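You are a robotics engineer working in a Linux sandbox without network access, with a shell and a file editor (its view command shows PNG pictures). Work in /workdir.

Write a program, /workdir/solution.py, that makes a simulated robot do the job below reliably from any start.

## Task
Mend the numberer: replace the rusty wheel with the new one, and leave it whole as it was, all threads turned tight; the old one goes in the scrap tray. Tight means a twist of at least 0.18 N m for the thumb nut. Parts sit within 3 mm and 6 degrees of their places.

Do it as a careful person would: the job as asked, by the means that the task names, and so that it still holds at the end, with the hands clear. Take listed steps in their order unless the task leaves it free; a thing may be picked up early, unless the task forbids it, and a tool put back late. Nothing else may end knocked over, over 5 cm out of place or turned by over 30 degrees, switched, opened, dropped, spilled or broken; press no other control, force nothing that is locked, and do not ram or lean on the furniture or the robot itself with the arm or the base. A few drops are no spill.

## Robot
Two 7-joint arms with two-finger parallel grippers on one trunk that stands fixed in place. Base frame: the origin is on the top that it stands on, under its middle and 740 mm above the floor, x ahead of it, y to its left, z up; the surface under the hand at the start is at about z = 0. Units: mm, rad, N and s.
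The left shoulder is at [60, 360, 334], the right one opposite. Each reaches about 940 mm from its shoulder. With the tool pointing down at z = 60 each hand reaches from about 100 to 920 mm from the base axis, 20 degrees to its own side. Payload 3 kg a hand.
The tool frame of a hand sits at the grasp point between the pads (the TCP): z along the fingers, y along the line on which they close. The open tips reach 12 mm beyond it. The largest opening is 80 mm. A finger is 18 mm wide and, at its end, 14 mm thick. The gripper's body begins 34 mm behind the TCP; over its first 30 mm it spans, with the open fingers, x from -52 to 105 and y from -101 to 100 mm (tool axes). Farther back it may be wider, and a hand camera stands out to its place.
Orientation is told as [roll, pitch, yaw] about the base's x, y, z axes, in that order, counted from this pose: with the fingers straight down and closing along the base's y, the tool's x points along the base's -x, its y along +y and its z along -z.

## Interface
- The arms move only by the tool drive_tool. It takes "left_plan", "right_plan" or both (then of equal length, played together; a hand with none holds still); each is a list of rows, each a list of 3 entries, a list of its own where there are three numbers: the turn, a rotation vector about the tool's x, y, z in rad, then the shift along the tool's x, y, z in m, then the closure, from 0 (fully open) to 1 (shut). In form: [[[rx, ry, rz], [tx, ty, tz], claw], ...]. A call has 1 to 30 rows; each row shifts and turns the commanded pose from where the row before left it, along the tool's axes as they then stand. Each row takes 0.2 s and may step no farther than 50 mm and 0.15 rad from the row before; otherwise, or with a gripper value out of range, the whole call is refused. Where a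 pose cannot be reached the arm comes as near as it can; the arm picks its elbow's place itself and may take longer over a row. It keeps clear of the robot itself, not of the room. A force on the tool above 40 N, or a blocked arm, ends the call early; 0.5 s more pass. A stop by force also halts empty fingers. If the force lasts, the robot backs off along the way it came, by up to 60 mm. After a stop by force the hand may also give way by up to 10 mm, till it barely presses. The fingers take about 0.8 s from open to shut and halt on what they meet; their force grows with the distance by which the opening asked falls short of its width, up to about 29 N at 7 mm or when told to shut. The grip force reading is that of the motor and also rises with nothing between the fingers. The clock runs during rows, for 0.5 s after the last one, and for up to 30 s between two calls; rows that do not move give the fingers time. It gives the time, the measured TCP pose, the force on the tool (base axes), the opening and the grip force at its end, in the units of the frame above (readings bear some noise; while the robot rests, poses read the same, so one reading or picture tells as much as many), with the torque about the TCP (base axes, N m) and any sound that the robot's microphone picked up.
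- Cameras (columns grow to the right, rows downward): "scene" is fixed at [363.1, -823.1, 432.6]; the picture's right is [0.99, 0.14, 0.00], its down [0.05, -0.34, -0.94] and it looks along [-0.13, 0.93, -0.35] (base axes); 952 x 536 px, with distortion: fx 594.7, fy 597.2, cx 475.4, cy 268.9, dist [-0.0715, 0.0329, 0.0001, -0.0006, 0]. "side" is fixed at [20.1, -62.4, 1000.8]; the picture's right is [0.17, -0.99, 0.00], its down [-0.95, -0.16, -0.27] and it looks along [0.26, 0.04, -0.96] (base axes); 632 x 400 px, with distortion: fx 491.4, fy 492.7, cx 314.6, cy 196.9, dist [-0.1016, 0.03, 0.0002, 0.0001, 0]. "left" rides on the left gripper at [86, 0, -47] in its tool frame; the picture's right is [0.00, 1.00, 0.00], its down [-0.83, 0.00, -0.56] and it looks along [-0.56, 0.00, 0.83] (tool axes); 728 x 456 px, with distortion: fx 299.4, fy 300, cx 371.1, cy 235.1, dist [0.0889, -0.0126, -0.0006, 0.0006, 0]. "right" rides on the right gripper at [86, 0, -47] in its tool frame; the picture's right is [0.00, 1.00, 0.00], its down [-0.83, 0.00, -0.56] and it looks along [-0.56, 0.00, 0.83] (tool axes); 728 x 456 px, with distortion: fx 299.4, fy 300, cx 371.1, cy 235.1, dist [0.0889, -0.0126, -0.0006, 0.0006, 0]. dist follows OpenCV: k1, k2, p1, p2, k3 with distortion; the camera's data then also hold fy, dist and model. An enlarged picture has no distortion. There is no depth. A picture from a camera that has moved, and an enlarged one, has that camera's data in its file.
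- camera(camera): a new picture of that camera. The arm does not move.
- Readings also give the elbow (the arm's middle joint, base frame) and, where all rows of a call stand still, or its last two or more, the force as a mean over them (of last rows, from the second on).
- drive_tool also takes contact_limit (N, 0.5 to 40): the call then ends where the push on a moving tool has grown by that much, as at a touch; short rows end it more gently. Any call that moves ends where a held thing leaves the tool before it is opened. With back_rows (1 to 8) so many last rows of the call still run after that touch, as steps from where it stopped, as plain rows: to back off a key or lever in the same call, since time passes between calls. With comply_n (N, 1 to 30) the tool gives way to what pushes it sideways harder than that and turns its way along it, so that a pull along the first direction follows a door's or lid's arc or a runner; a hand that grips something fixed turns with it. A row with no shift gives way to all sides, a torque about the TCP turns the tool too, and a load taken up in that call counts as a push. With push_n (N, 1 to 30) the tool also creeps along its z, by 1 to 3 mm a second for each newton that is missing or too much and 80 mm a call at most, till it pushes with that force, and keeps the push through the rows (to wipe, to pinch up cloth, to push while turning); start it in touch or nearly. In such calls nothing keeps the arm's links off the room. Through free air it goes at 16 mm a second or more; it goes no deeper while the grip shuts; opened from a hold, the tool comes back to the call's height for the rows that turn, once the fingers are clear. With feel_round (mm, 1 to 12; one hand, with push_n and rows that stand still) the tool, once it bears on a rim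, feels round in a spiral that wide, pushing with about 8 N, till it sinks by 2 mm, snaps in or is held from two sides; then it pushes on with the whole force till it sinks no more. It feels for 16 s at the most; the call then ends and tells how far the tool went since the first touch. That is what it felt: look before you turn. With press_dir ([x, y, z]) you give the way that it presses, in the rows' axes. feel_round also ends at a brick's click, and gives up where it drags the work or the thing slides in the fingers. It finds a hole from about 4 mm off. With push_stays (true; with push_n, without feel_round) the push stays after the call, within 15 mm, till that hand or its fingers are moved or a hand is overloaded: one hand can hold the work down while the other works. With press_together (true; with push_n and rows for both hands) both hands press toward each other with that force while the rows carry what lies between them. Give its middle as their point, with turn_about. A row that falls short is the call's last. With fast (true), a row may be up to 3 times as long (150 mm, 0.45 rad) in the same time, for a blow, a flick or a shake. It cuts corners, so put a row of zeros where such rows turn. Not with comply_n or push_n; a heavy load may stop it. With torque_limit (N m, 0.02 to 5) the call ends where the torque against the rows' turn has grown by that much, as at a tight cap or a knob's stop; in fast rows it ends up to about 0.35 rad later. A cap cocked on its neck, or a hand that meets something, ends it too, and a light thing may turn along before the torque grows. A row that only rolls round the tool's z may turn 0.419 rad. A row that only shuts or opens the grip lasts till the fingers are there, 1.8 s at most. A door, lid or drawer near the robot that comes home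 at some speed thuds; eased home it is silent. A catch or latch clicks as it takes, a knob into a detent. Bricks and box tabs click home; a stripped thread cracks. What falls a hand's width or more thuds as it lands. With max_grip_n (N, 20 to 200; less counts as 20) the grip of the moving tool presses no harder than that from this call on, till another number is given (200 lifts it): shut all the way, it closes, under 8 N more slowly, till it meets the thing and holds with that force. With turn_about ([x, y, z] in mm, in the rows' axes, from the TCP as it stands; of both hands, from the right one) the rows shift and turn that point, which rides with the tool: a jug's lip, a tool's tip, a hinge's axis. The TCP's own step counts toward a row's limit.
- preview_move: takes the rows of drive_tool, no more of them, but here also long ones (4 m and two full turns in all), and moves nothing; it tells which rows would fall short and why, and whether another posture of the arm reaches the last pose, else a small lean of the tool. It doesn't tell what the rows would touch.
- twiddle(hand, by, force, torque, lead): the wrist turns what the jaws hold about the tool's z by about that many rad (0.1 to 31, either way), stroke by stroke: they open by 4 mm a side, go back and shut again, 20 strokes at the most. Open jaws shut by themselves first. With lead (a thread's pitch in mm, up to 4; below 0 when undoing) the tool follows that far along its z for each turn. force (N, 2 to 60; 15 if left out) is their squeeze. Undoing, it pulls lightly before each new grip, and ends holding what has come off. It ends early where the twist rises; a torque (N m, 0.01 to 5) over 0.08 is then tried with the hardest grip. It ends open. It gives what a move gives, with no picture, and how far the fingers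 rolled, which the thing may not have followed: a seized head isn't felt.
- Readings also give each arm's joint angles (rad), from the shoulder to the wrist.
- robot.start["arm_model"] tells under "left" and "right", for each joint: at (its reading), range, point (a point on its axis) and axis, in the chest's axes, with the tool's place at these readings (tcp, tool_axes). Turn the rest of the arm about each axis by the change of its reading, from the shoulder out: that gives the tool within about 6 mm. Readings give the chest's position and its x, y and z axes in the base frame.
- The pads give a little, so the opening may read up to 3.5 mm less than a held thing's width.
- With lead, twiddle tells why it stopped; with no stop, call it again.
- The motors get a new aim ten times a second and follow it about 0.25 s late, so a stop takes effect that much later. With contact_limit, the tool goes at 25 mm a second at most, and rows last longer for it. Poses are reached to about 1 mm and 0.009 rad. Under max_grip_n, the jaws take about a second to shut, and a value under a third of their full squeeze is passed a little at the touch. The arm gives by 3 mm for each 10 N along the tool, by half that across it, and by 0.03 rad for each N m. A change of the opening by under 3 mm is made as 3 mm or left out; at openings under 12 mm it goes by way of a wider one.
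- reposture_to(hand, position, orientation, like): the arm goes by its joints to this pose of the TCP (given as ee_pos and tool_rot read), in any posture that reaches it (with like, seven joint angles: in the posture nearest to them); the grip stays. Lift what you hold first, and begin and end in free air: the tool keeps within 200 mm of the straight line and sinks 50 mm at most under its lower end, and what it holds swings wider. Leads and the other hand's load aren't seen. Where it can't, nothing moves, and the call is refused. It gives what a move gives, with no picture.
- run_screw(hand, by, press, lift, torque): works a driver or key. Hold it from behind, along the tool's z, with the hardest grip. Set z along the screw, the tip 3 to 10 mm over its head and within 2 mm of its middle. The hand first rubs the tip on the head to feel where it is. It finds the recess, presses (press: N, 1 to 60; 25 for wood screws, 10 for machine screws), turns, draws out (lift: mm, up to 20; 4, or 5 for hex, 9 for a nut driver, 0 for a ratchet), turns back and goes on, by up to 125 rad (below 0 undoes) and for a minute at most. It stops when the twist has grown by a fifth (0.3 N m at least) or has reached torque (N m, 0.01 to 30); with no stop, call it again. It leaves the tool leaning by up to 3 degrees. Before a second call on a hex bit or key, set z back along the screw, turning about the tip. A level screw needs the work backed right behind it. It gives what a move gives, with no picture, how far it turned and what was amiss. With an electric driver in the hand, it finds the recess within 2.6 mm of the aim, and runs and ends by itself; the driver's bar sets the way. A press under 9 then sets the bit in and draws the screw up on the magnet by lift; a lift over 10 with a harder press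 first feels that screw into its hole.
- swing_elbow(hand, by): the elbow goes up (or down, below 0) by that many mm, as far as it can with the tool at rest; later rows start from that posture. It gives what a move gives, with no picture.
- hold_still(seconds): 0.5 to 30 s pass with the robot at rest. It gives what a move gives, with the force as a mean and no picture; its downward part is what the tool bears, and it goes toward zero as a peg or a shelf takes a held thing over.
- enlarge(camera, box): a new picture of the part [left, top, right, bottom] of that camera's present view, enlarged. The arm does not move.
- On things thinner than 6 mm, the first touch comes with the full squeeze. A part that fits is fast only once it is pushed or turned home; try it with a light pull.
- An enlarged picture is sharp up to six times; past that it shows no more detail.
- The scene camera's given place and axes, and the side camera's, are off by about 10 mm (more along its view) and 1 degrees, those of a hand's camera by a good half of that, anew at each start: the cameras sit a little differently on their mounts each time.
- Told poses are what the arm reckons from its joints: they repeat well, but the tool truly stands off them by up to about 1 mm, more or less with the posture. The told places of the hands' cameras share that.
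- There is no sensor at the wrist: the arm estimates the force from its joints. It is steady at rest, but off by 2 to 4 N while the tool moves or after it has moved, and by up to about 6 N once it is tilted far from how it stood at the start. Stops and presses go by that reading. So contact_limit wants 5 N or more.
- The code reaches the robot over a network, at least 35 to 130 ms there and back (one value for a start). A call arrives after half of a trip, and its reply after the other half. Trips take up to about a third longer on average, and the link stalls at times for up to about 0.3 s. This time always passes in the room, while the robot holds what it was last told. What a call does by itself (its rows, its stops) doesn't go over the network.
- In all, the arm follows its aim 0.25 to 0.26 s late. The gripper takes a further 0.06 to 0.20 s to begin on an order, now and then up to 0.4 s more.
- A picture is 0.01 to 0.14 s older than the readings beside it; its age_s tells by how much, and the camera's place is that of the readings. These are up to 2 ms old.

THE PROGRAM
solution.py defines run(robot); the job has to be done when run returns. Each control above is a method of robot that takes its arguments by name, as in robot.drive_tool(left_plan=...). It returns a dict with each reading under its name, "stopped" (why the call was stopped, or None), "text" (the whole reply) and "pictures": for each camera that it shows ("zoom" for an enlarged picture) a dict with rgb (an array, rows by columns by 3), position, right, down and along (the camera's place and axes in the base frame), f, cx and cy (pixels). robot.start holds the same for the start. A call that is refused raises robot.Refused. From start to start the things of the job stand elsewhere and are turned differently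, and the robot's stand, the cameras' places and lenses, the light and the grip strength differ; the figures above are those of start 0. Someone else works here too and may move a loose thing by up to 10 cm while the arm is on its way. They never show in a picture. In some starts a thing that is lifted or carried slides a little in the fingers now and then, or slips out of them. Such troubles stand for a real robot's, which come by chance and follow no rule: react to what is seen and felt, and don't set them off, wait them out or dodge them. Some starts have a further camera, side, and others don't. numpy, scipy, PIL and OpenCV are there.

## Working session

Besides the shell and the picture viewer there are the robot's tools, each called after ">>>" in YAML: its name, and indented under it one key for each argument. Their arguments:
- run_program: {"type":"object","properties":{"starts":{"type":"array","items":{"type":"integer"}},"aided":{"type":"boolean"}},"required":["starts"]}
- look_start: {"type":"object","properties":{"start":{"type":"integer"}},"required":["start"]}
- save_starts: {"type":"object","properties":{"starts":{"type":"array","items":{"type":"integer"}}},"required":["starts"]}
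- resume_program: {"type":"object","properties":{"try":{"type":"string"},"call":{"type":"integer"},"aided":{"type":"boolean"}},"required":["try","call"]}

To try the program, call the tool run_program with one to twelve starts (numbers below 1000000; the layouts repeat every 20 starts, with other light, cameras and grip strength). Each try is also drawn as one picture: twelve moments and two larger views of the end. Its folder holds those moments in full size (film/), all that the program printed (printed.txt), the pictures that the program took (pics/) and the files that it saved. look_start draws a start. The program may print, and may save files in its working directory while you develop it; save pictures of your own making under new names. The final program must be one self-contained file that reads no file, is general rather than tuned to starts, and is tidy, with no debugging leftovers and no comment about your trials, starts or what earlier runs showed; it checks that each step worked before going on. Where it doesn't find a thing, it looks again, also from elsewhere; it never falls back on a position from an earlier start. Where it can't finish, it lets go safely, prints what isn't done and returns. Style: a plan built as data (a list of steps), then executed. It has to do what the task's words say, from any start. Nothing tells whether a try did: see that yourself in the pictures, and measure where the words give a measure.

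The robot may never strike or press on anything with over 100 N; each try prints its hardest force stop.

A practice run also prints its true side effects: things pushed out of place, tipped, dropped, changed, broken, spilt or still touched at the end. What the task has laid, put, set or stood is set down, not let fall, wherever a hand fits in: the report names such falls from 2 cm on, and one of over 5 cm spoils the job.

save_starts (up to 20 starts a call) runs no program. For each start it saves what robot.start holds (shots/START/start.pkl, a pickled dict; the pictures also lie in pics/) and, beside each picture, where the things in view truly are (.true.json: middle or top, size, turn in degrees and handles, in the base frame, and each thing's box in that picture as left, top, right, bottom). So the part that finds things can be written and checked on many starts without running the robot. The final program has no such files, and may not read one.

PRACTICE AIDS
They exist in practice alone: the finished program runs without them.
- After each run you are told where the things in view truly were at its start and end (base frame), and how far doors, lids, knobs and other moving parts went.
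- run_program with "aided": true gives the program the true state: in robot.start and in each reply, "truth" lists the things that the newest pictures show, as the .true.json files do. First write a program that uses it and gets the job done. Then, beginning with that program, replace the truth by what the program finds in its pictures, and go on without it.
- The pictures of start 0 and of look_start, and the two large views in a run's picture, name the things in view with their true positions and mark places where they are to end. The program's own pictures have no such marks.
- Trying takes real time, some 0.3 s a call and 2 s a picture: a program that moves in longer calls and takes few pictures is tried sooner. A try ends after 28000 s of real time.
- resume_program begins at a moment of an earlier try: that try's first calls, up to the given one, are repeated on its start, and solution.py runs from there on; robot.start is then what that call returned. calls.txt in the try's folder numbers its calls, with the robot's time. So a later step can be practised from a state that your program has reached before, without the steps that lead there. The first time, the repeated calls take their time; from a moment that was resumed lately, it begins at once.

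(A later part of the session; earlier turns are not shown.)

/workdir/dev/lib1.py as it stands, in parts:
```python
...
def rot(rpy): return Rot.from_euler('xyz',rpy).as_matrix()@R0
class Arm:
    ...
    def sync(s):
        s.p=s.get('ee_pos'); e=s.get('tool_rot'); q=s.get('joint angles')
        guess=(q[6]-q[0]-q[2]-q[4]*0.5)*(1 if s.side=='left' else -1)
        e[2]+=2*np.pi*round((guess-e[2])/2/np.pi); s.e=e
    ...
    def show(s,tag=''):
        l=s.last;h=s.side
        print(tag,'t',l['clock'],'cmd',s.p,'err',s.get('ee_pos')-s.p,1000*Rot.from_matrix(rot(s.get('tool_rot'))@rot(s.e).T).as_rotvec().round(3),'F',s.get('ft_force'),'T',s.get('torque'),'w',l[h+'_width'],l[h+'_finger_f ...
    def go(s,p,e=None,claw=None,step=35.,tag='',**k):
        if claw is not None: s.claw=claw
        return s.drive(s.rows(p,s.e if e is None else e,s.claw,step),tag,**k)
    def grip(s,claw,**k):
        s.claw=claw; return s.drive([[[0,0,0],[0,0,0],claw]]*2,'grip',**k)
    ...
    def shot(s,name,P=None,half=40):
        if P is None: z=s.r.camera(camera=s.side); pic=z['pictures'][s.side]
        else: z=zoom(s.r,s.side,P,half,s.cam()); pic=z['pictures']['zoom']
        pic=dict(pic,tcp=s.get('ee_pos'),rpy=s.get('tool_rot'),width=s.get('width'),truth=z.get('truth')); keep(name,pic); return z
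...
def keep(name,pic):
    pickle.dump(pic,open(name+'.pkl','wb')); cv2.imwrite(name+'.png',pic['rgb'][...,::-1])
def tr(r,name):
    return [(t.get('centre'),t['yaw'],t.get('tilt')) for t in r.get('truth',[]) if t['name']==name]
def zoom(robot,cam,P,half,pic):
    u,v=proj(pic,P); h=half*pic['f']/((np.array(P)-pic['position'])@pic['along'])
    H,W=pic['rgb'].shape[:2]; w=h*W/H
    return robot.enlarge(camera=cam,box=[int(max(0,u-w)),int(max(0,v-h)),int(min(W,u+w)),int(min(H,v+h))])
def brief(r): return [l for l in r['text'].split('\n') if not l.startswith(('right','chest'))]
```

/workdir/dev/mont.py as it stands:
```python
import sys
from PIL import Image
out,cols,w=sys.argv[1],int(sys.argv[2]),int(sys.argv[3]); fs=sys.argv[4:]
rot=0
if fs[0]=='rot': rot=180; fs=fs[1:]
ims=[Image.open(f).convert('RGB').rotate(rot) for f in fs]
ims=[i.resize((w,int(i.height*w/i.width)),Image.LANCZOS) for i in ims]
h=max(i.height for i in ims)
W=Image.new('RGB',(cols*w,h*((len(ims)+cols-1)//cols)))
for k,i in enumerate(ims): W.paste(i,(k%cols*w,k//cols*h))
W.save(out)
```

View /workdir/dev/m.png

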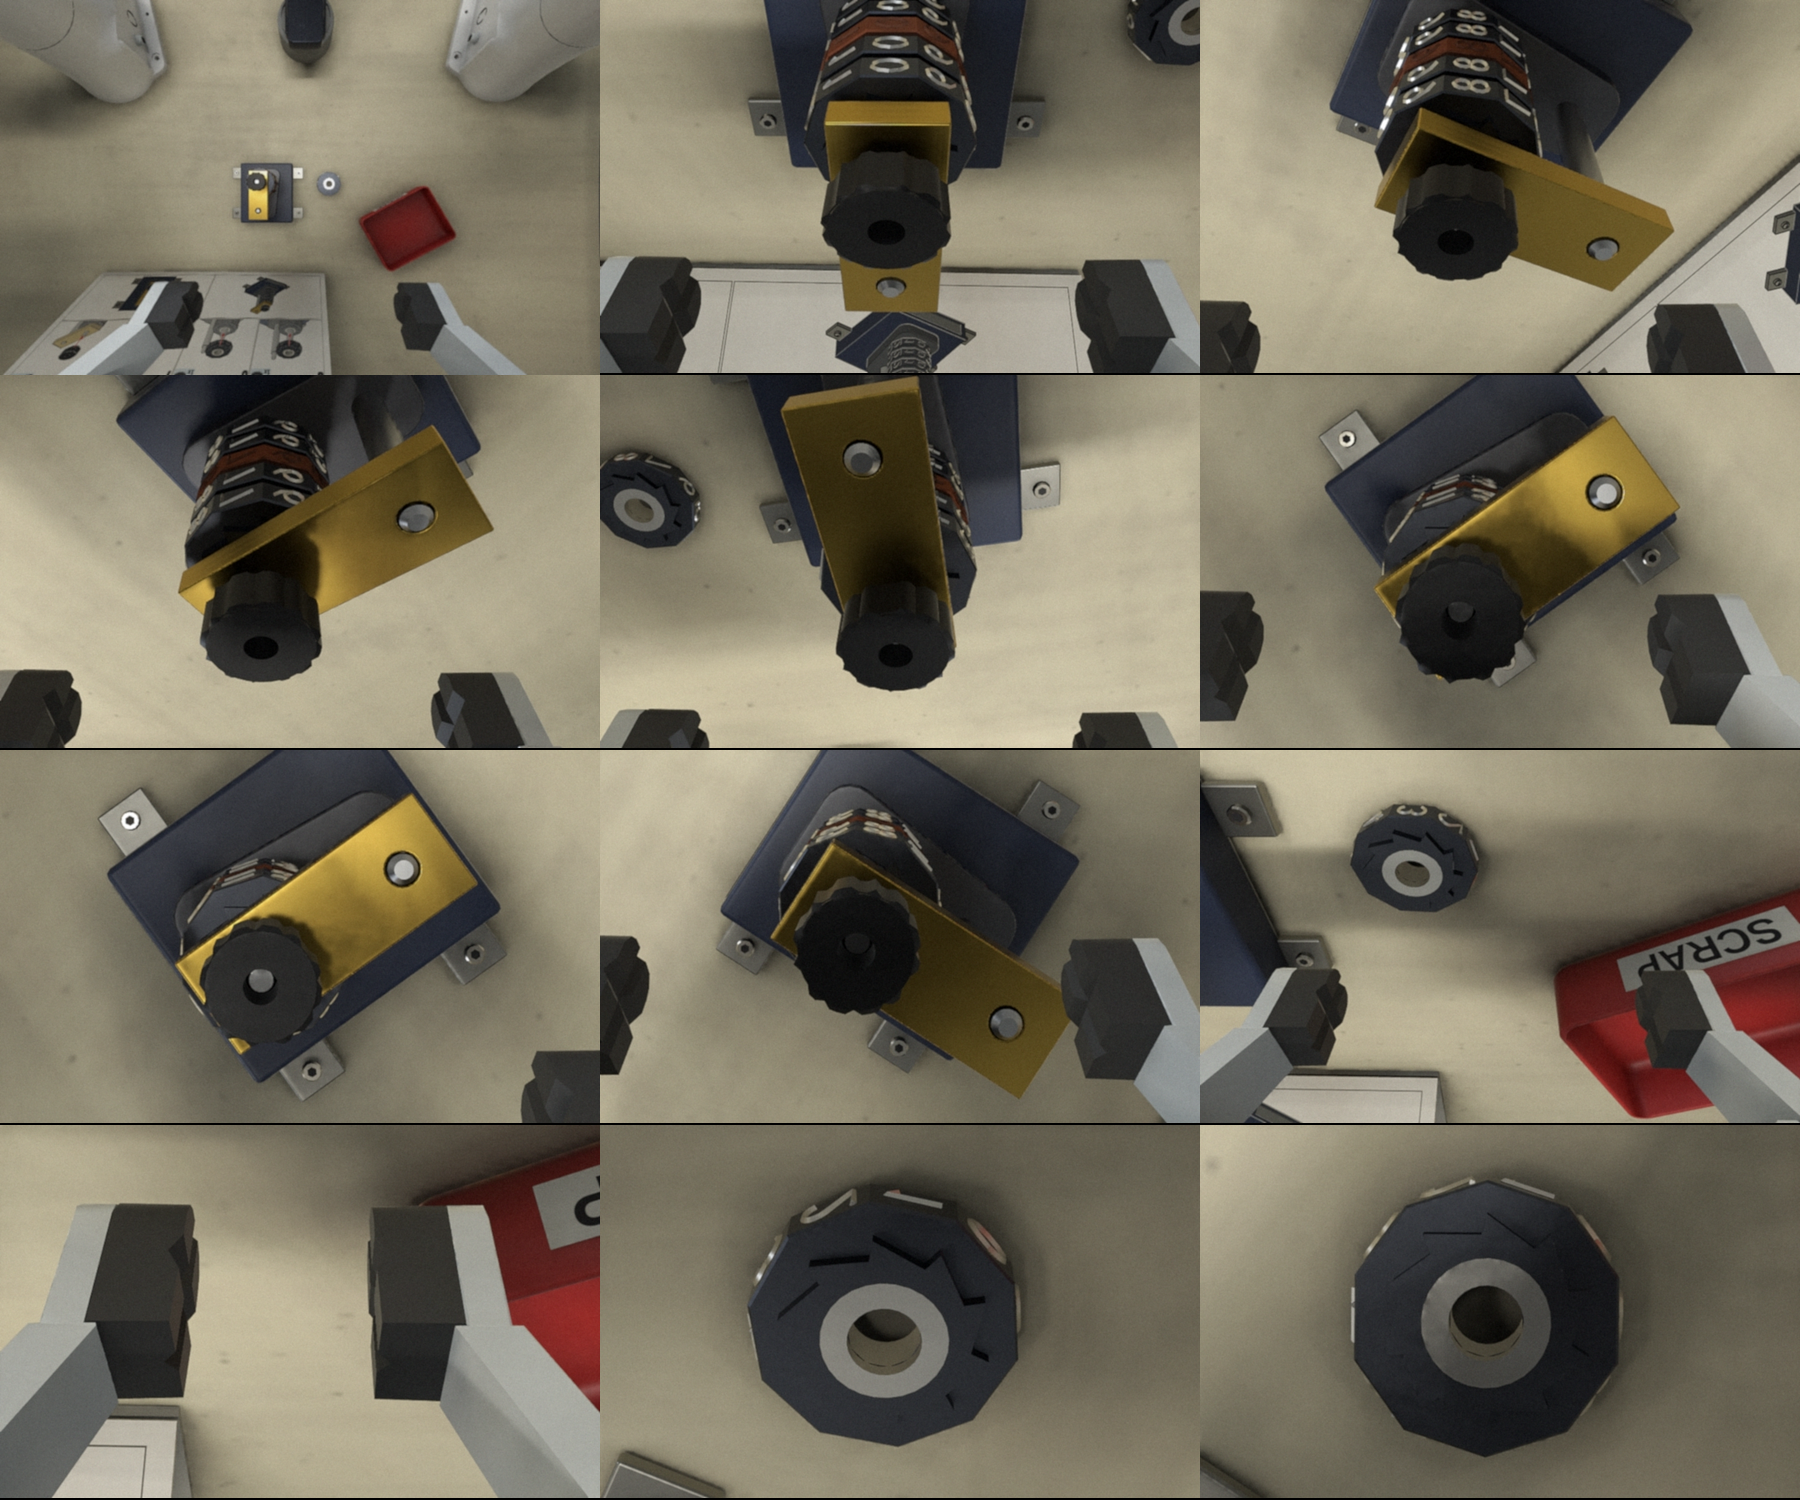

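```bash
cd /workdir; python3 - <<'E'
import pickle,numpy as np,sys
sys.path.insert(0,'dev')
from lib1 import rot
np.set_printoptions(precision=3,suppress=True,linewidth=200)
for i in range(0,20,2):
    s=pickle.load(open(f'shots/{i}/start.pkl','rb')); p=s['pictures']['left']; R=rot(s['left_tool_rot'])
    print(i,R.T@(p['position']-s['left_ee_pos']),R.T@p['along'],R.T@p['right'],p['f'],p['fy'],p['cx'],p['cy'],p['dist'],p['rgb'].shape)
E
cat > dev/ba.py <<'E'
import pickle,numpy as np,cv2,glob,sys
from scipy.spatial.transform import Rotation as Rot
from scipy.optimize import least_squares
from scipy.ndimage import map_coordinates, gaussian_filter
np.set_printoptions(precision=2,suppress=True,linewidth=200)
def cam(p,m):
    A=np.array([p['right'],p['down'],p['along']]).T
    return p['position']+A@m[:3], A@Rot.from_rotvec(m[3:6]/1000).as_matrix()
def proj(p,m,P):
    c,A=cam(p,m); d=(P-c)@A; f=p['f']*(1+(m[6]/1000 if len(m)>6 else 0))
    return np.stack([p['cx']+f*d[...,0]/d[...,2],p['cy']+f*d[...,1]/d[...,2]],-1)
def circle(r,z,n=60,c=(0,0)):
    a=np.arange(n)*2*np.pi/n
    return np.c_[c[0]+r*np.cos(a),c[1]+r*np.sin(a),np.full(n,z)],np.c_[-np.sin(a),np.cos(a),np.zeros(n)]
def poly(V,n=8,closed=True):
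    P=[];T=[]
    V=np.array(V,float)
    for a,b in zip(V,np.roll(V,-1,0) if closed else V[1:]):
        t=np.linspace(.12,.88,n)[:,None]; P.append(a+(b-a)*t); T.append(np.tile((b-a)/np.linalg.norm(b-a),(n,1)))
    return np.vstack(P),np.vstack(T)
def deca(ap,z):
    a=np.radians(np.arange(10)*36.); r=ap/np.cos(np.pi/10)
    return poly(np.c_[r*np.cos(a),r*np.sin(a),np.full(10,z)])
def place(PT,pos,yaw):
    R=Rot.from_euler('z',yaw,degrees=True).as_matrix(); return PT[0]@R.T+pos,PT[1]@R.T
def cat(*L): return np.vstack([l[0] for l in L]),np.vstack([l[1] for l in L])
def search(p,m,P,T,rad):
    if 'g' not in p: p['g']=cv2.GaussianBlur(p['rgb'].astype(np.float32),(0,0),1.)
    uv=proj(p,m,P); t=proj(p,m,P+.1*T)-uv; t/=np.linalg.norm(t,axis=1)[:,None]; n=np.c_[t[:,1],-t[:,0]]
    s=np.arange(-rad-1,rad+2.); Q=uv[:,None,None]+s[None,:,None,None]*n[:,None,None]+np.array([-2,0,2.])[None,None,:,None]*t[:,None,None]
    I=np.stack([map_coordinates(p['g'][...,c],[Q[...,1],Q[...,0]],order=1,mode='nearest') for c in range(3)],-1).mean(2)
    G=np.linalg.norm(I[:,2:]-I[:,:-2],axis=-1)
    k=np.clip((G*np.exp(-.5*(s[1:-1]/rad*1.2)**2)).argmax(1),1,G.shape[1]-2); i=np.arange(len(k))
    a,b,c=G[i,k-1],G[i,k],G[i,k+1]; d=np.clip(.5*(a-c)/np.minimum(a-2*b+c,-1e-6),-1,1)
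    ok=(b>=a)&(b>=c)&(b>8)&(uv[:,0]>3)&(uv[:,1]>3)&(uv[:,0]<724)&(uv[:,1]<449)
    return uv+(s[1:-1][k]+d)[:,None]*n,n,ok
def solve(pics,model,x,rads,prior=None,free=None):
    free=np.arange(len(x)) if free is None else np.array(free); x=np.array(x,float); x00=x.copy()
    for rad in rads:
        obs=[search(p,*model(x,i),rad) for i,p in enumerate(pics)]
        def f(y):
            z=x.copy(); z[free]=y; out=[]
            for i,p in enumerate(pics):
                m,P,T=model(z,i); q,n,ok=obs[i]; out.append((((proj(p,m,P)-q)*n).sum(1))[ok])
            if prior is not None: out.append((z-x00)/prior)
            return np.concatenate(out)
        r=least_squares(f,x[free],loss='cauchy',f_scale=max(.7,rad/5),max_nfev=20); x[free]=r.x
    print('n',len(r.fun),'med',np.median(abs(r.fun)))
    return x
def draw(p,m,P,name=None):
    im=p['rgb'][...,::-1].copy()
    for u in proj(p,m,P): cv2.circle(im,(int(u[0]*8),int(u[1]*8)),8,(0,255,0),-1,cv2.LINE_AA,3)
    if name: cv2.imwrite(name,im)
    return im
E
cat > dev/ba1.py <<'E'
import sys; sys.path.insert(0,'/workdir/dev')
from ba import *
R='/workdir/runs/006_start0/'
W=[pickle.load(open(R+'w%d.pkl'%k,'rb')) for k in range(7,12)]
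# init from hub blobs
def hub(p):
    g=cv2.GaussianBlur(p['rgb'][...,1],(0,0),2); m=(g<np.percentile(g,14)*1.35).astype(np.uint8)
    cs,h=cv2.findContours(m,cv2.RETR_CCOMP,cv2.CHAIN_APPROX_NONE)
    c=max([c for c,hh in zip(cs,h[0]) if hh[3]>=0],key=cv2.contourArea); return np.array(cv2.fitEllipse(c)[0])
H=[hub(p) for p in W]; print(H)
r=least_squares(lambda m:np.concatenate([proj(p,m,np.array([285,45,12.]))-h for p,h in zip(W,H)]+[m/[5,5,5,9,9,9]]),np.zeros(6)); print(r.x,r.fun)
def model(x,i):
    m=x[:7]; ap,zt,ro,ri,yaw=x[10:15]
    return (m,*place(cat(circle(ro,12),circle(ri,12),deca(ap,zt)),x[7:10]+x[15+3*i:18+3*i],yaw))
x=np.r_[r.x,0,285,45,0,22,9,11,6.3,158,np.zeros(15)]
pr=np.r_[5,5,5,9,9,9,3,1,1,.3,5,5,5,5,10,np.full(15,.1)]
x=solve(W,model,x,[10,8,6,4,3,3],pr); print(x[:7],x[7:10],x[10:15],x[15:])
np.save('/workdir/dev/mount0.npy',x[:7])
for i,p in enumerate(W): m,P,T=model(x,i); draw(p,m,P,'/workdir/dev/d%d.png'%i)
C=[pickle.load(open(R+'c%d.pkl'%k,'rb')) for k in range(7)]
m=x[:7]
def model2(y,i):
    x0,x1,hw,z,px,pr,nz,nr=y[3:11]
    return (m,*place(cat(poly([[x0,-hw,z],[x1,-hw,z],[x1,hw,z],[x0,hw,z]],20),circle(pr,z,30,(px,0)),circle(nr,nz,30)),np.r_[y[:2],0]+y[11+3*i:14+3*i],y[2]))
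y=np.r_[285,-75,0,-17,60,15,100,44,4.5,117,4,np.zeros(21)]
y=solve(C,model2,y,[12,8,6,4,3,3],np.r_[np.full(11,5),np.full(21,.1)]); print(y[:11],y[11:])
for i,p in enumerate(C): m,P,T=model2(y,i); draw(p,m,P,'/workdir/dev/e%d.png'%i)
E
python3 dev/ba1.py; python3 dev/mont.py dev/m.png 3 600 dev/d[014].png dev/e[0-5].png
```

```text
0 [ 85.9   0.  -47.1] [-0.563 -0.001  0.827] [-0.001  1.     0.001] 299.4 300.0 371.1 235.1 [ 0.089 -0.013 -0.001  0.001  0.   ] (456, 728, 3)
2 [ 85.7  -0.2 -47.3] [-0.563  0.     0.827] [-0.001  1.    -0.001] 299.4 300.0 371.1 235.1 [ 0.089 -0.013 -0.001  0.001  0.   ] (456, 728, 3)
4 [ 85.9   0.  -47.6] [-0.563 -0.     0.827] [-0.001  1.    -0.   ] 299.4 300.0 371.1 235.1 [ 0.089 -0.013 -0.001  0.001  0.   ] (456, 728, 3)
6 [ 85.6  -0.3 -47.3] [-0.562  0.     0.827] [0.001 1.    0.   ] 299.4 300.0 371.1 235.1 [ 0.089 -0.013 -0.001  0.001  0.   ] (456, 728, 3)
8 [ 85.7     0.105 -47.3  ] [-0.561 -0.     0.828] [-0.002  1.    -0.001] 299.4 300.0 371.1 235.1 [ 0.089 -0.013 -0.001  0.001  0.   ] (456, 728, 3)
10 [ 85.8   0.2 -47.2] [-0.562  0.     0.827] [0.001 1.    0.001] 299.4 300.0 371.1 235.1 [ 0.089 -0.013 -0.001  0.001  0.   ] (456, 728, 3)
12 [ 85.6   0.2 -47.4] [-0.563  0.     0.826] [0. 1. 0.] 299.4 300.0 371.1 235.1 [ 0.089 -0.013 -0.001  0.001  0.   ] (456, 728, 3)
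14 [ 85.5   0.1 -47.3] [-0.561  0.     0.828] [0. 1. 0.] 299.4 300.0 371.1 235.1 [ 0.089 -0.013 -0.001  0.001  0.   ] (456, 728, 3)
16 [ 85.901  -0.228 -47.4  ] [-0.564 -0.001  0.826] [-0.001  1.     0.   ] 299.4 300.0 371.1 235.1 [ 0.089 -0.013 -0.001  0.001  0.   ] (456, 728, 3)
18 [ 86.1  -0.3 -47.4] [-0.563 -0.001  0.826] [-0.     1.     0.001] 299.4 300.0 371.1 235.1 [ 0.089 -0.013 -0.001  0.001  0.   ] (456, 728, 3)
[array([349.32, 262.1 ]), array([344.25, 261.88]), array([342.4 , 267.22]), array([349.26, 272.11]), array([345.48, 238.97])]
[ 1.62  0.72 -7.51 13.68  5.54 -0.79] [-0.65  2.43  2.04  1.43  1.07 -3.09 -2.52 -0.66  0.06 -0.1   0.32  0.14 -1.5   1.52  0.62 -0.09]
n 876 med 0.14888765495261347
[  3.89  -0.94  -0.68   7.57  -7.72  -1.63 -29.68] [284.62  44.99  -0.02] [ 23.02   7.86  11.02   6.38 158.37] [ 0.01  0.02 -0.03 -0.17  0.    0.01 -0.04 -0.02  0.03  0.05 -0.01 -0.45  0.01  0.   -0.  ]
n 722 med 0.2479460474000511
[285.05 -75.2   -0.11 -17.19  58.44  14.4  100.58  45.16   3.95 116.9    4.15] [-0.02 -0.31 -0.05  0.03 -0.02  0.03 -0.32 -0.01 -0.27 -0.    0.02  0.02  0.5   0.54  1.03  0.76  0.46  4.17 -1.12  0.54  1.49]
```

View /workdir/dev/m.png

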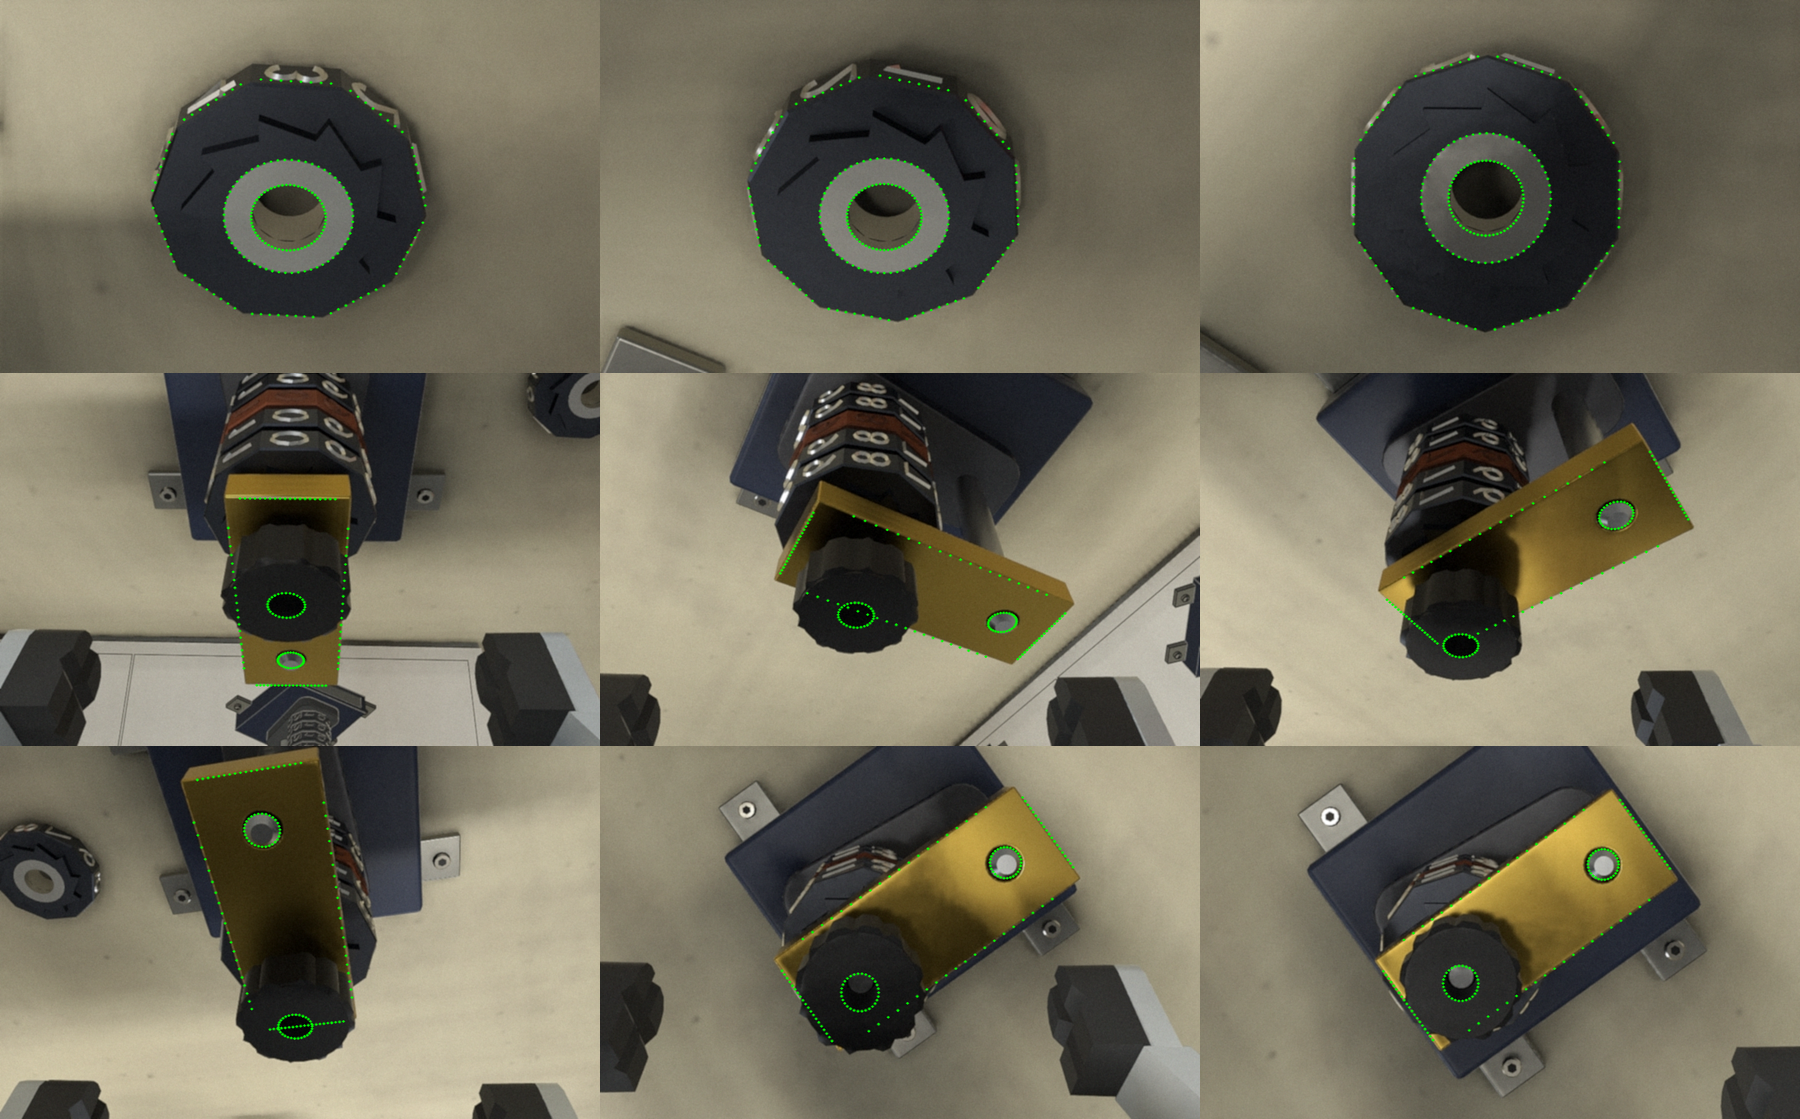

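```bash
cd /workdir; cat > dev/ba2.py <<'E'
import sys; sys.path.insert(0,'/workdir/dev')
from ba import *
R='/workdir/runs/006_start0/'
W=[pickle.load(open(R+'w%d.pkl'%k,'rb')) for k in range(7,12)]
C=[pickle.load(open(R+'c%d.pkl'%k,'rb')) for k in range(7)]
pics=W+C
def facing(PT,pos,yaw,p,sign):
    P,T=place(PT,pos,yaw); n=np.c_[T[:,1],-T[:,0],0*T[:,0]]; v=p['position']-P; v/=np.linalg.norm(v,axis=1)[:,None]
    return sign*(n*v).sum(1)>0.1
def model(x,i):
    m=x[:7]; o=x[27+3*i:30+3*i]; p=pics[i]
    if i<5:
        ap,zt,ro,ri,yaw,zb=x[10:16]
        P,T=deca(ap,zt); k=facing(deca(22.5,9),[285,45,0],158,p,-1); P2,T2=deca(ap,zb); k2=facing(deca(22.5,9),[285,45,0],158,p,1)
        return (m,*place(cat(circle(ro,12),circle(ri,12),(P[k],T[k])),x[7:10]+o,yaw))
    y=x[16:27]; x0,x1,hw,z,px,pr,nz,nr=y[3:11]
    return (m,*place(cat(poly([[x0,-hw,z],[x1,-hw,z],[x1,hw,z],[x0,hw,z]],20),circle(nr,nz,30)),np.r_[y[:2],0]+o,y[2]))
for fs in (.01,30):
    x=np.r_[3.5,0,2,7.5,-5,-1.6,0, 285,45,0, 22.5,9,11,6.3,158,1, 285,-75,0,-18,60,15,100,44,4.5,117,4,np.zeros(36)]
    pr=np.r_[5,5,5,9,9,9,fs, 1,1,.3, 5,5,5,5,10,5, np.full(11,5),np.full(36,.05)]
    x=solve(pics,model,x,[20,14,10,8,6,4,3,3],pr); print(x[:7],x[7:10],x[10:16],x[16:27]);print(x[27:])
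    if fs<1:
        np.save('/workdir/dev/mount0.npy',x[:7])
        for i,p in enumerate(pics): m,P,T=model(x,i); draw(p,m,P,'/workdir/dev/d%d.png'%i)
E
python3 dev/ba2.py; python3 dev/mont.py dev/m.png 3 600 dev/d[0456].png dev/d9.png dev/d10.png
```

```text
n 1403 med 0.13383874762752582
[  4.69  -2.15  -7.35  -1.18 -11.55   4.86  -0.  ] [284.69  44.86   0.28] [ 22.94   8.39  11.08   6.42 158.01   1.  ] [284.41 -75.96  -0.46 -17.64  60.35  14.82 100.2   44.     4.5  117.22   4.28]
[ 0.03  0.27  0.01 -0.02  0.01 -0.   -0.01  0.    0.36 -0.   -0.02 -0.01  0.01 -0.68  0.    1.37  0.4   0.    1.02 -0.01 -0.28 -0.    0.22 -0.01  3.67  0.    3.26  0.15  0.31  0.01  0.   -0.01 -0.
 -0.01 -0.    0.51]
n 1380 med 0.13630795218726272
[  4.48  -1.89  -7.48   0.73 -11.13   5.76  -5.79] [284.63  44.98   0.05] [ 23.12   8.3   11.15   6.46 157.95   1.  ] [284.25 -75.74  -0.51 -17.65  60.63  14.89 100.42  44.     4.5  117.54   4.29]
[ 0.    0.03  0.   -0.14 -0.01  0.01 -0.02  0.01  0.18  0.22 -0.04 -0.02  0.02 -1.04 -0.    1.49  0.    0.01  0.85 -0.02 -0.01 -0.    0.1  -0.01  3.79 -0.01  3.14  0.03  0.02  0.   -0.02 -0.22 -0.
 -0.   -0.48  0.61]
```

View /workdir/dev/m.png

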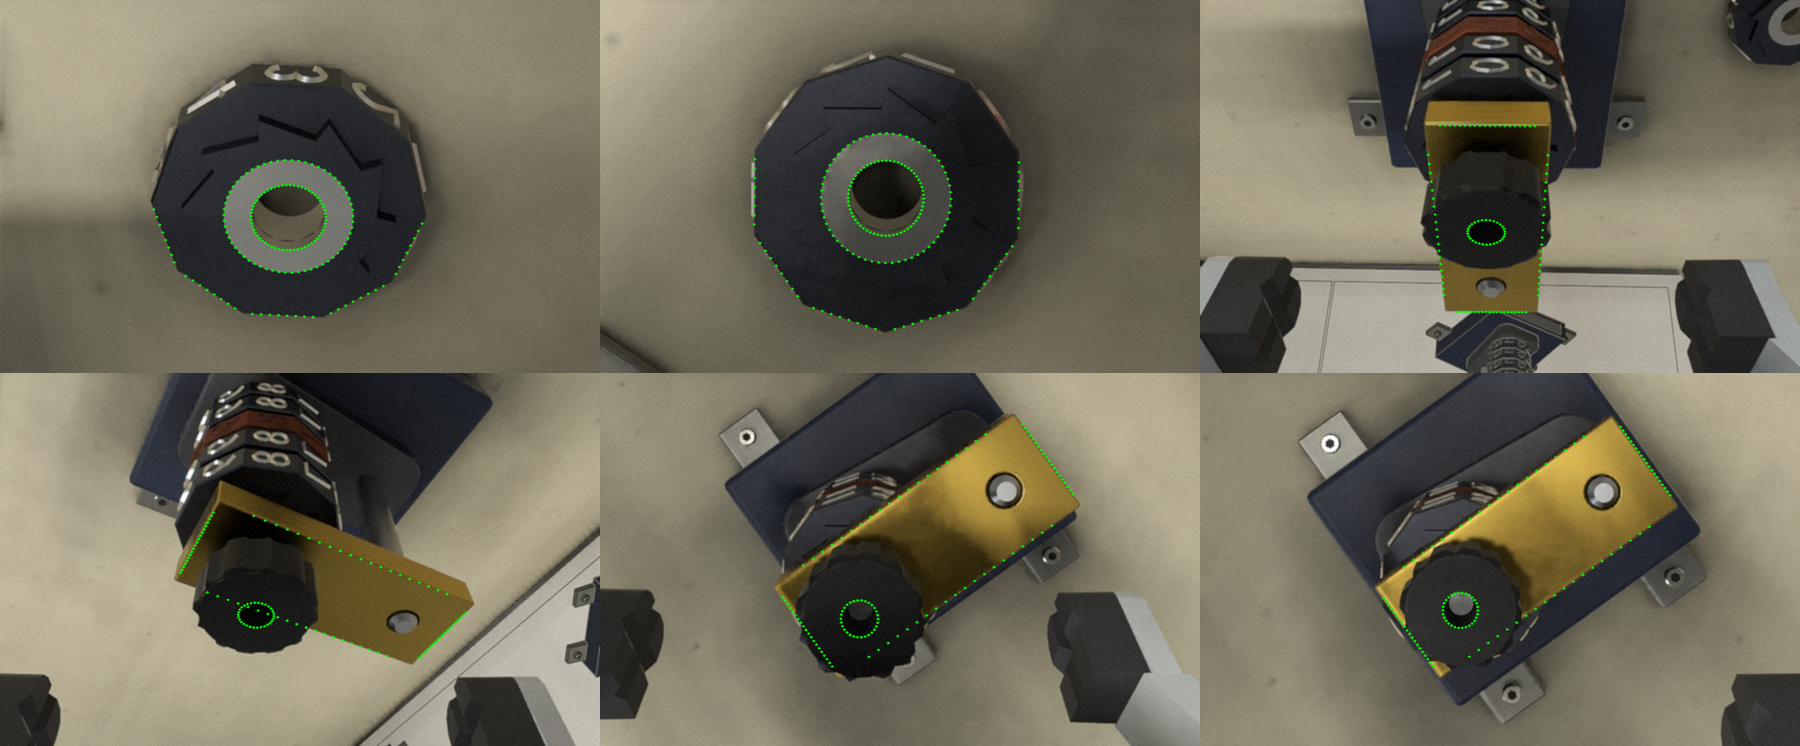

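```bash
cd /workdir; python3 - <<'E'
s=open('dev/ba.py').read()
a=s.index('def solve');b=s.index('def draw')
s=s[:a]+'''def solve(pics,model,x,rads,prior,sig=2.):
    x=np.array(x,float); x00=x.copy()
    for rad in rads:
        obs=[search(p,*model(x,i),rad) for i,p in enumerate(pics)]
        def f(z):
            out=[]
            for i,p in enumerate(pics):
                m,P,T=model(z,i); q,n,ok=obs[i]; out.append((((proj(p,m,P)-q)*n).sum(1))[ok])
            return np.concatenate(out)
        r0=f(x); J=np.array([(f(x+np.eye(len(x))[k]*1e-3)-r0)/1e-3 for k in range(len(x))]).T
        d=np.zeros(len(x))
        for it in range(8):
            r=r0+J@d; w=1/(1+(r/max(.7,rad/4))**2)/sig**2
            H=J.T@(J*w[:,None])+np.diag(1/prior**2)
            d=np.linalg.solve(H,-J.T@(w*r0)-(x-x00)/prior**2)
        x+=d
    print('n',len(r),'med',np.median(abs(r)),'sd',np.sqrt(np.diag(np.linalg.inv(H)))[:16])
    return x
'''+s[b:]
open('dev/ba.py','w').write(s)
s=open('dev/ba2.py').read()
s=s.replace('np.full(36,.05)','np.full(36,.3)').replace('[20,14,10,8,6,4,3,3]','[24,20,20,14,14,10,8,6,4,3,3]').replace('np.r_[3.5,0,2,7.5,-5,-1.6,0,','np.r_[3.5,0,-7,7.5,-5,0,0,')
open('dev/ba2.py','w').write(s)
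E
python3 dev/ba2.py
```

```text
n 1326 med 0.142505983703752 sd [0.38 0.45 0.66 2.15 2.1  2.95 0.01 0.16 0.16 0.29 0.11 0.15 0.05 0.03 0.4  5.  ]
[ 4.44 -2.58 -6.54 -1.69 -9.93  1.25  0.  ] [284.68  44.9   -0.04] [ 22.88   8.4   11.05   6.4  158.25   1.  ] [284.99 -75.46  -0.12 -17.5   59.89  14.81 100.15  44.     4.5  116.99   4.28]
[-0.04  0.25 -0.06 -0.04  0.07 -0.01 -0.01 -0.06  0.12  0.04 -0.07 -0.14  0.03 -0.2   0.05  0.08 -0.04  0.05  0.19  0.04 -0.21 -0.17  0.1  -0.08  0.01  0.14 -0.03  0.14  0.09  0.16 -0.01 -0.24  0.11
 -0.25 -0.1  -0.01]
n 1306 med 0.13505110444167348 sd [0.38 0.47 1.   2.28 2.09 2.98 6.57 0.16 0.16 0.3  0.13 0.16 0.05 0.03 0.4  5.  ]
[ 4.44 -2.67 -7.38 -2.16 -9.9   0.41  5.73] [284.67  44.91  -0.01] [ 22.84   8.43  11.04   6.39 158.29   1.  ] [285.02 -75.46  -0.08 -17.55  59.94  14.81 100.16  44.     4.5  117.01   4.28]
[-0.04  0.22 -0.04 -0.04  0.04  0.01 -0.03 -0.07  0.13  0.04 -0.06 -0.14  0.04 -0.14  0.02  0.1  -0.02  0.03  0.2   0.02 -0.22 -0.14  0.11 -0.04  0.04  0.12 -0.01  0.12  0.07  0.17 -0.02 -0.24  0.07
 -0.29 -0.07  0.01]
```

```bash
cd /workdir; cat >> dev/lib1.py <<'E'
def scene(robot,name,P,half=70):
    if 'scene' not in robot.start['pictures']: robot.start['pictures']['scene']=robot.camera(camera='scene')['pictures']['scene']
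    z=zoom(robot,'scene',P,half,robot.start['pictures']['scene']); keep(name,z['pictures']['zoom']); return z
def tcp_for(base,yaw,lean):
    if lean==0: return np.array(base,float)+[0,0,12.8]
    return np.array(base,float)+[3*np.cos(yaw),3*np.sin(yaw),15.8]
def up(a,z): a.go([a.p[0],a.p[1],z])
def cl(w): return 1-w/80
E
cat dev/lib1.py > solution.py; cat >> solution.py <<'E'
def run(robot):
    b=Arm(robot,'right'); a=Arm(robot,'left')
    b.go([380,-450,480],[0,0,0])
    a.go([350,0,400],[0,0,0])
    S=np.array([285,-75,0.])
    a.go(S+[0,0,160],[0,0,-2.],claw=cl(44)); a.go(S+[0,0,117],step=15)
    for k in range(5):
        r=robot.twiddle(hand='left',by=-31,force=20,lead=-1.25); print(brief(r)); a.last=r; a.sync(); a.show()
        if r['stopped']: break
    a.claw=1.
    up(a,150); a.go(S+[0,0,150],[0,0,-1.]); a.shot('nut_in',a.p+[0,0,-5],25)
    def lay(P,e,tag,w):
        a.go([P[0],P[1],a.p[2]],e); a.go(np.array(P)+[0,0,5]); a.go(np.array(P)-[0,0,1.5],step=3,contact_limit=6,tag='down'); a.grip(cl(w)); up(a,90); print(tr(a.shot(tag,[P[0],P[1],8],40),tag.split('_')[0])); up(a,150)
    lay([400,40,17],[0,0,-1.],'thumb nut_park',44)
    a.go(S+[21,0,150],[0,0,0]); a.shot('br_pre',S+[21,0,100],45); a.go(S+[21,0,104],step=15); a.grip(1.); a.shot('br_g',S+[21,0,100],50)
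    a.go(S+[21,0,128],step=5); up(a,150); a.shot('br_in',a.p+[0,0,-4],50)
    lay([380,-250,13],[0,0,0],'brass bridge_park',44)
    for k,(z,yaw,lean,spot) in enumerate(((78,-1.571-.314,0,[290,-260]),(66,-2.199,.66,[190,80]),(54,-2.199,.66,[400,-130]))):
        g=tcp_for(S+[0,0,z],yaw,lean)
        a.go([g[0],g[1],150],[0,lean,yaw],claw=cl(58)); a.shot('w%d_pre'%k,S+[0,0,z+12],40)
        a.go(g+[0,0,10],step=10); a.go(g,step=5,contact_limit=8); a.shot('w%d_at'%k,S+[0,0,z+12],32); a.grip(1.); a.shot('w%d_g'%k,S+[0,0,z+12],32); scene(robot,'w%d_sc'%k,S+[0,0,90])
        a.go(g+[0,0,115-z],step=8); up(a,150); a.shot('w%d_in'%k,a.p+[0,0,-3],32)
        if k<2: lay(tcp_for(spot+[0],yaw,lean),[0,lean,yaw],'wheel_park%d'%k,58)
    scene(robot,'bare',S+[15,0,80],50)
E
```

```text
(no output)
```

>>> run_program:
  starts: [0]
  aided: true

```text
start 0: the program ran to its end; ended at 267 s after 80 calls; force stops 4, the hardest at 50 N; side effects: head wheel rusty is still touched; picture: runs/007_start0/film.png
truly, at the start (base frame, mm): wheel middle [285.0, -75.0, 36.0], turned -90.0 degrees; wheel middle [285.0, -75.0, 48.0], turned -90.0 degrees; wheel middle [285.0, 45.0, 6.0], turned 158.0 degrees; wheel middle [285.0, -75.0, 72.0], turned -90.0 degrees; wheel middle [285.0, -75.0, 84.0], turned -90.0 degrees; brass bridge middle [306.0, -75.0, 96.0], turned -90.0 degrees; thumb nut middle [285.0, -75.0, 108.0], turned -90.0 degrees; rusty wheel middle [285.0, -75.0, 60.0], turned -90.0 degrees; scrap tray top [368.0, 188.0, 4.0], turned -61.0 degrees; numberer leaflet middle [553.0, -175.0, 133.0], turned -91.0 degrees; scrap tray middle [368.0, 188.0, 16.0], turned -61.0 degrees
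truly, at the end (base frame, mm): wheel middle [285.0, -75.0, 36.0], turned -90.0 degrees; wheel middle [285.0, -75.0, 48.0], turned -90.0 degrees; wheel middle [285.0, 45.0, 6.0], turned 158.0 degrees; wheel middle [190.0, 80.0, 6.0], turned -90.0 degrees; wheel middle [190.0, 80.0, 18.0], turned -90.0 degrees; brass bridge middle [379.0, -251.0, 5.0], turned -90.0 degrees; thumb nut middle [401.0, 41.0, 9.0], turned -41.0 degrees; rusty wheel middle [285.0, -75.0, 140.0], turned -90.0 degrees; scrap tray top [368.0, 188.0, 4.0], turned -61.0 degrees; numberer leaflet middle [553.0, -175.0, 133.0], turned -91.0 degrees; scrap tray middle [368.0, 188.0, 16.0], turned -61.0 degrees
 -1.1] T [ 0.07 -0.12 -0.17] w 44.8 29.2 q [ 0.7   0.45  0.59  2.11 -0.78  1.27 -0.41]  
 t 248.1 cmd [283.24 -77.43 150.  ] err [0.66 0.63 0.  ] [-2.  1.  5.] F [ 0.3  1.3 -2.3] T [-0.09 -0.17 -0.1 ] w 44.8 29.3 q [ 0.7   0.4   0.6   2.11 -0.75  1.29 -0.44]  
 t 250.0 cmd [188.24  77.57 150.  ] err [0.86 0.13 0.4 ] [-3. -0.  4.] F [-0.3  0.6 -0.8] T [-0.03 -0.3  -0.33] w 44.8 29.2 q [ 0.67 -0.11  0.72  2.71 -0.47  1.04 -0.48]  
 t 251.4 cmd [188.24  77.57  20.8 ] err [-0.64  0.93 -0.1 ] [-1. -1.  4.] F [ 1.7  3.3 -1.3] T [-0.33  0.01 -0.36] w 44.8 29.0 q [ 0.7   0.43  0.57  2.6  -0.97  0.95 -0.02]  
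down t 252.6 cmd [188.24  77.57  14.3 ] err [-0.14 -0.17  1.3 ] [-1. -1.  4.] F [1.3 3.  1.6] T [-0.33  0.07 -0.19] w 44.8 28.3 q [ 0.71  0.45  0.56  2.59 -0.99  0.94 -0.01]  
grip t 253.8 cmd [188.24  77.57  14.3 ] err [0.56 0.23 1.1 ] [-0.  0.  3.] F [1.  3.3 2.3] T [-0.36  0.   -0.25] w 57.6 0.2 q [ 0.7   0.45  0.56  2.59 -0.99  0.94 -0.01]  
 t 255.0 cmd [188.24  77.57  90.  ] err [0.26 0.83 0.1 ] [-2.  1.  0.] F [-0.2  2.5  2.1] T [-0.1  -0.01 -0.25] w 57.6 0.1 q [ 0.63  0.15  0.7   2.68 -0.72  0.97 -0.25]  
[([285.0, -75.0, 36.0], -90.0, 0), ([285.0, -75.0, 48.0], -90.0, 0), ([285.0, 45.0, 6.0], 158.0, 0), ([190.0, 80.0, 6.0], -90.0, 0), ([190.0, 80.0, 18.0], -90.0, 0)]
 t 256.1 cmd [188.24  77.57 150.  ] err [0.16 0.23 0.4 ] [ 0.  1. -2.] F [0.9 0.4 0.9] T [ 0.02 -0.25 -0.18] w 57.6 0.0 q [ 0.64 -0.12  0.75  2.71 -0.46  1.03 -0.49]  
 t 257.9 cmd [283.24 -77.43 150.  ] err [ 0.96  0.73 -0.3 ] [5. 3. 2.] F [-0.7  2.2  1.3] T [-0.16 -0.35 -0.22] w 57.6 0.1 q [ 0.66  0.42  0.64  2.1  -0.76  1.31 -0.44]  
 t 260.2 cmd [283.24 -77.43  79.8 ] err [ 0.66 -0.27  0.2 ] [ 2.  1. -1.] F [0.  0.2 1.6] T [ 0.08 -0.02 -0.14] w 57.6 0.1 q [ 0.71  0.57  0.58  2.08 -0.87  1.24 -0.34]  
 t 261.3 cmd [283.24 -77.43  69.8 ] err [-0.34 -0.37  0.4 ] [ 2.  1. -1.] F [-0.9  0.6  3.6] T [-0.08 -0.13 -0.22] w 57.6 0.1 q [ 0.72  0.59  0.57  2.08 -0.88  1.23 -0.32]  
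grip t 263.3 cmd [283.24 -77.43  69.8 ] err [ 0.16 -0.27  0.  ] [ 3.  1. -2.] F [-1.2  0.4  3.6] T [-0.14 -0.16 -0.16] w 44.4 29.4 q [ 0.72  0.6   0.56  2.08 -0.89  1.23 -0.33]  
 t 265.7 cmd [283.24 -77.43 130.8 ] err [ 0.26 -0.27  0.4 ] [ 1.  2. -1.] F [1.1 2.4 0.7] T [-0.21 -0.07 -0.12] w 44.4 29.1 q [ 0.68  0.46  0.62  2.1  -0.79  1.28 -0.41]  
 t 266.5 cmd [283.24 -77.43 150.  ] err [ 0.36  0.63 -0.5 ] [ 2.  1. -1.] F [0.2 1.5 0.6] T [-0.08  0.03 -0.12] w 44.4 28.8 q [ 0.67  0.41  0.63  2.11 -0.76  1.3  -0.44]
```

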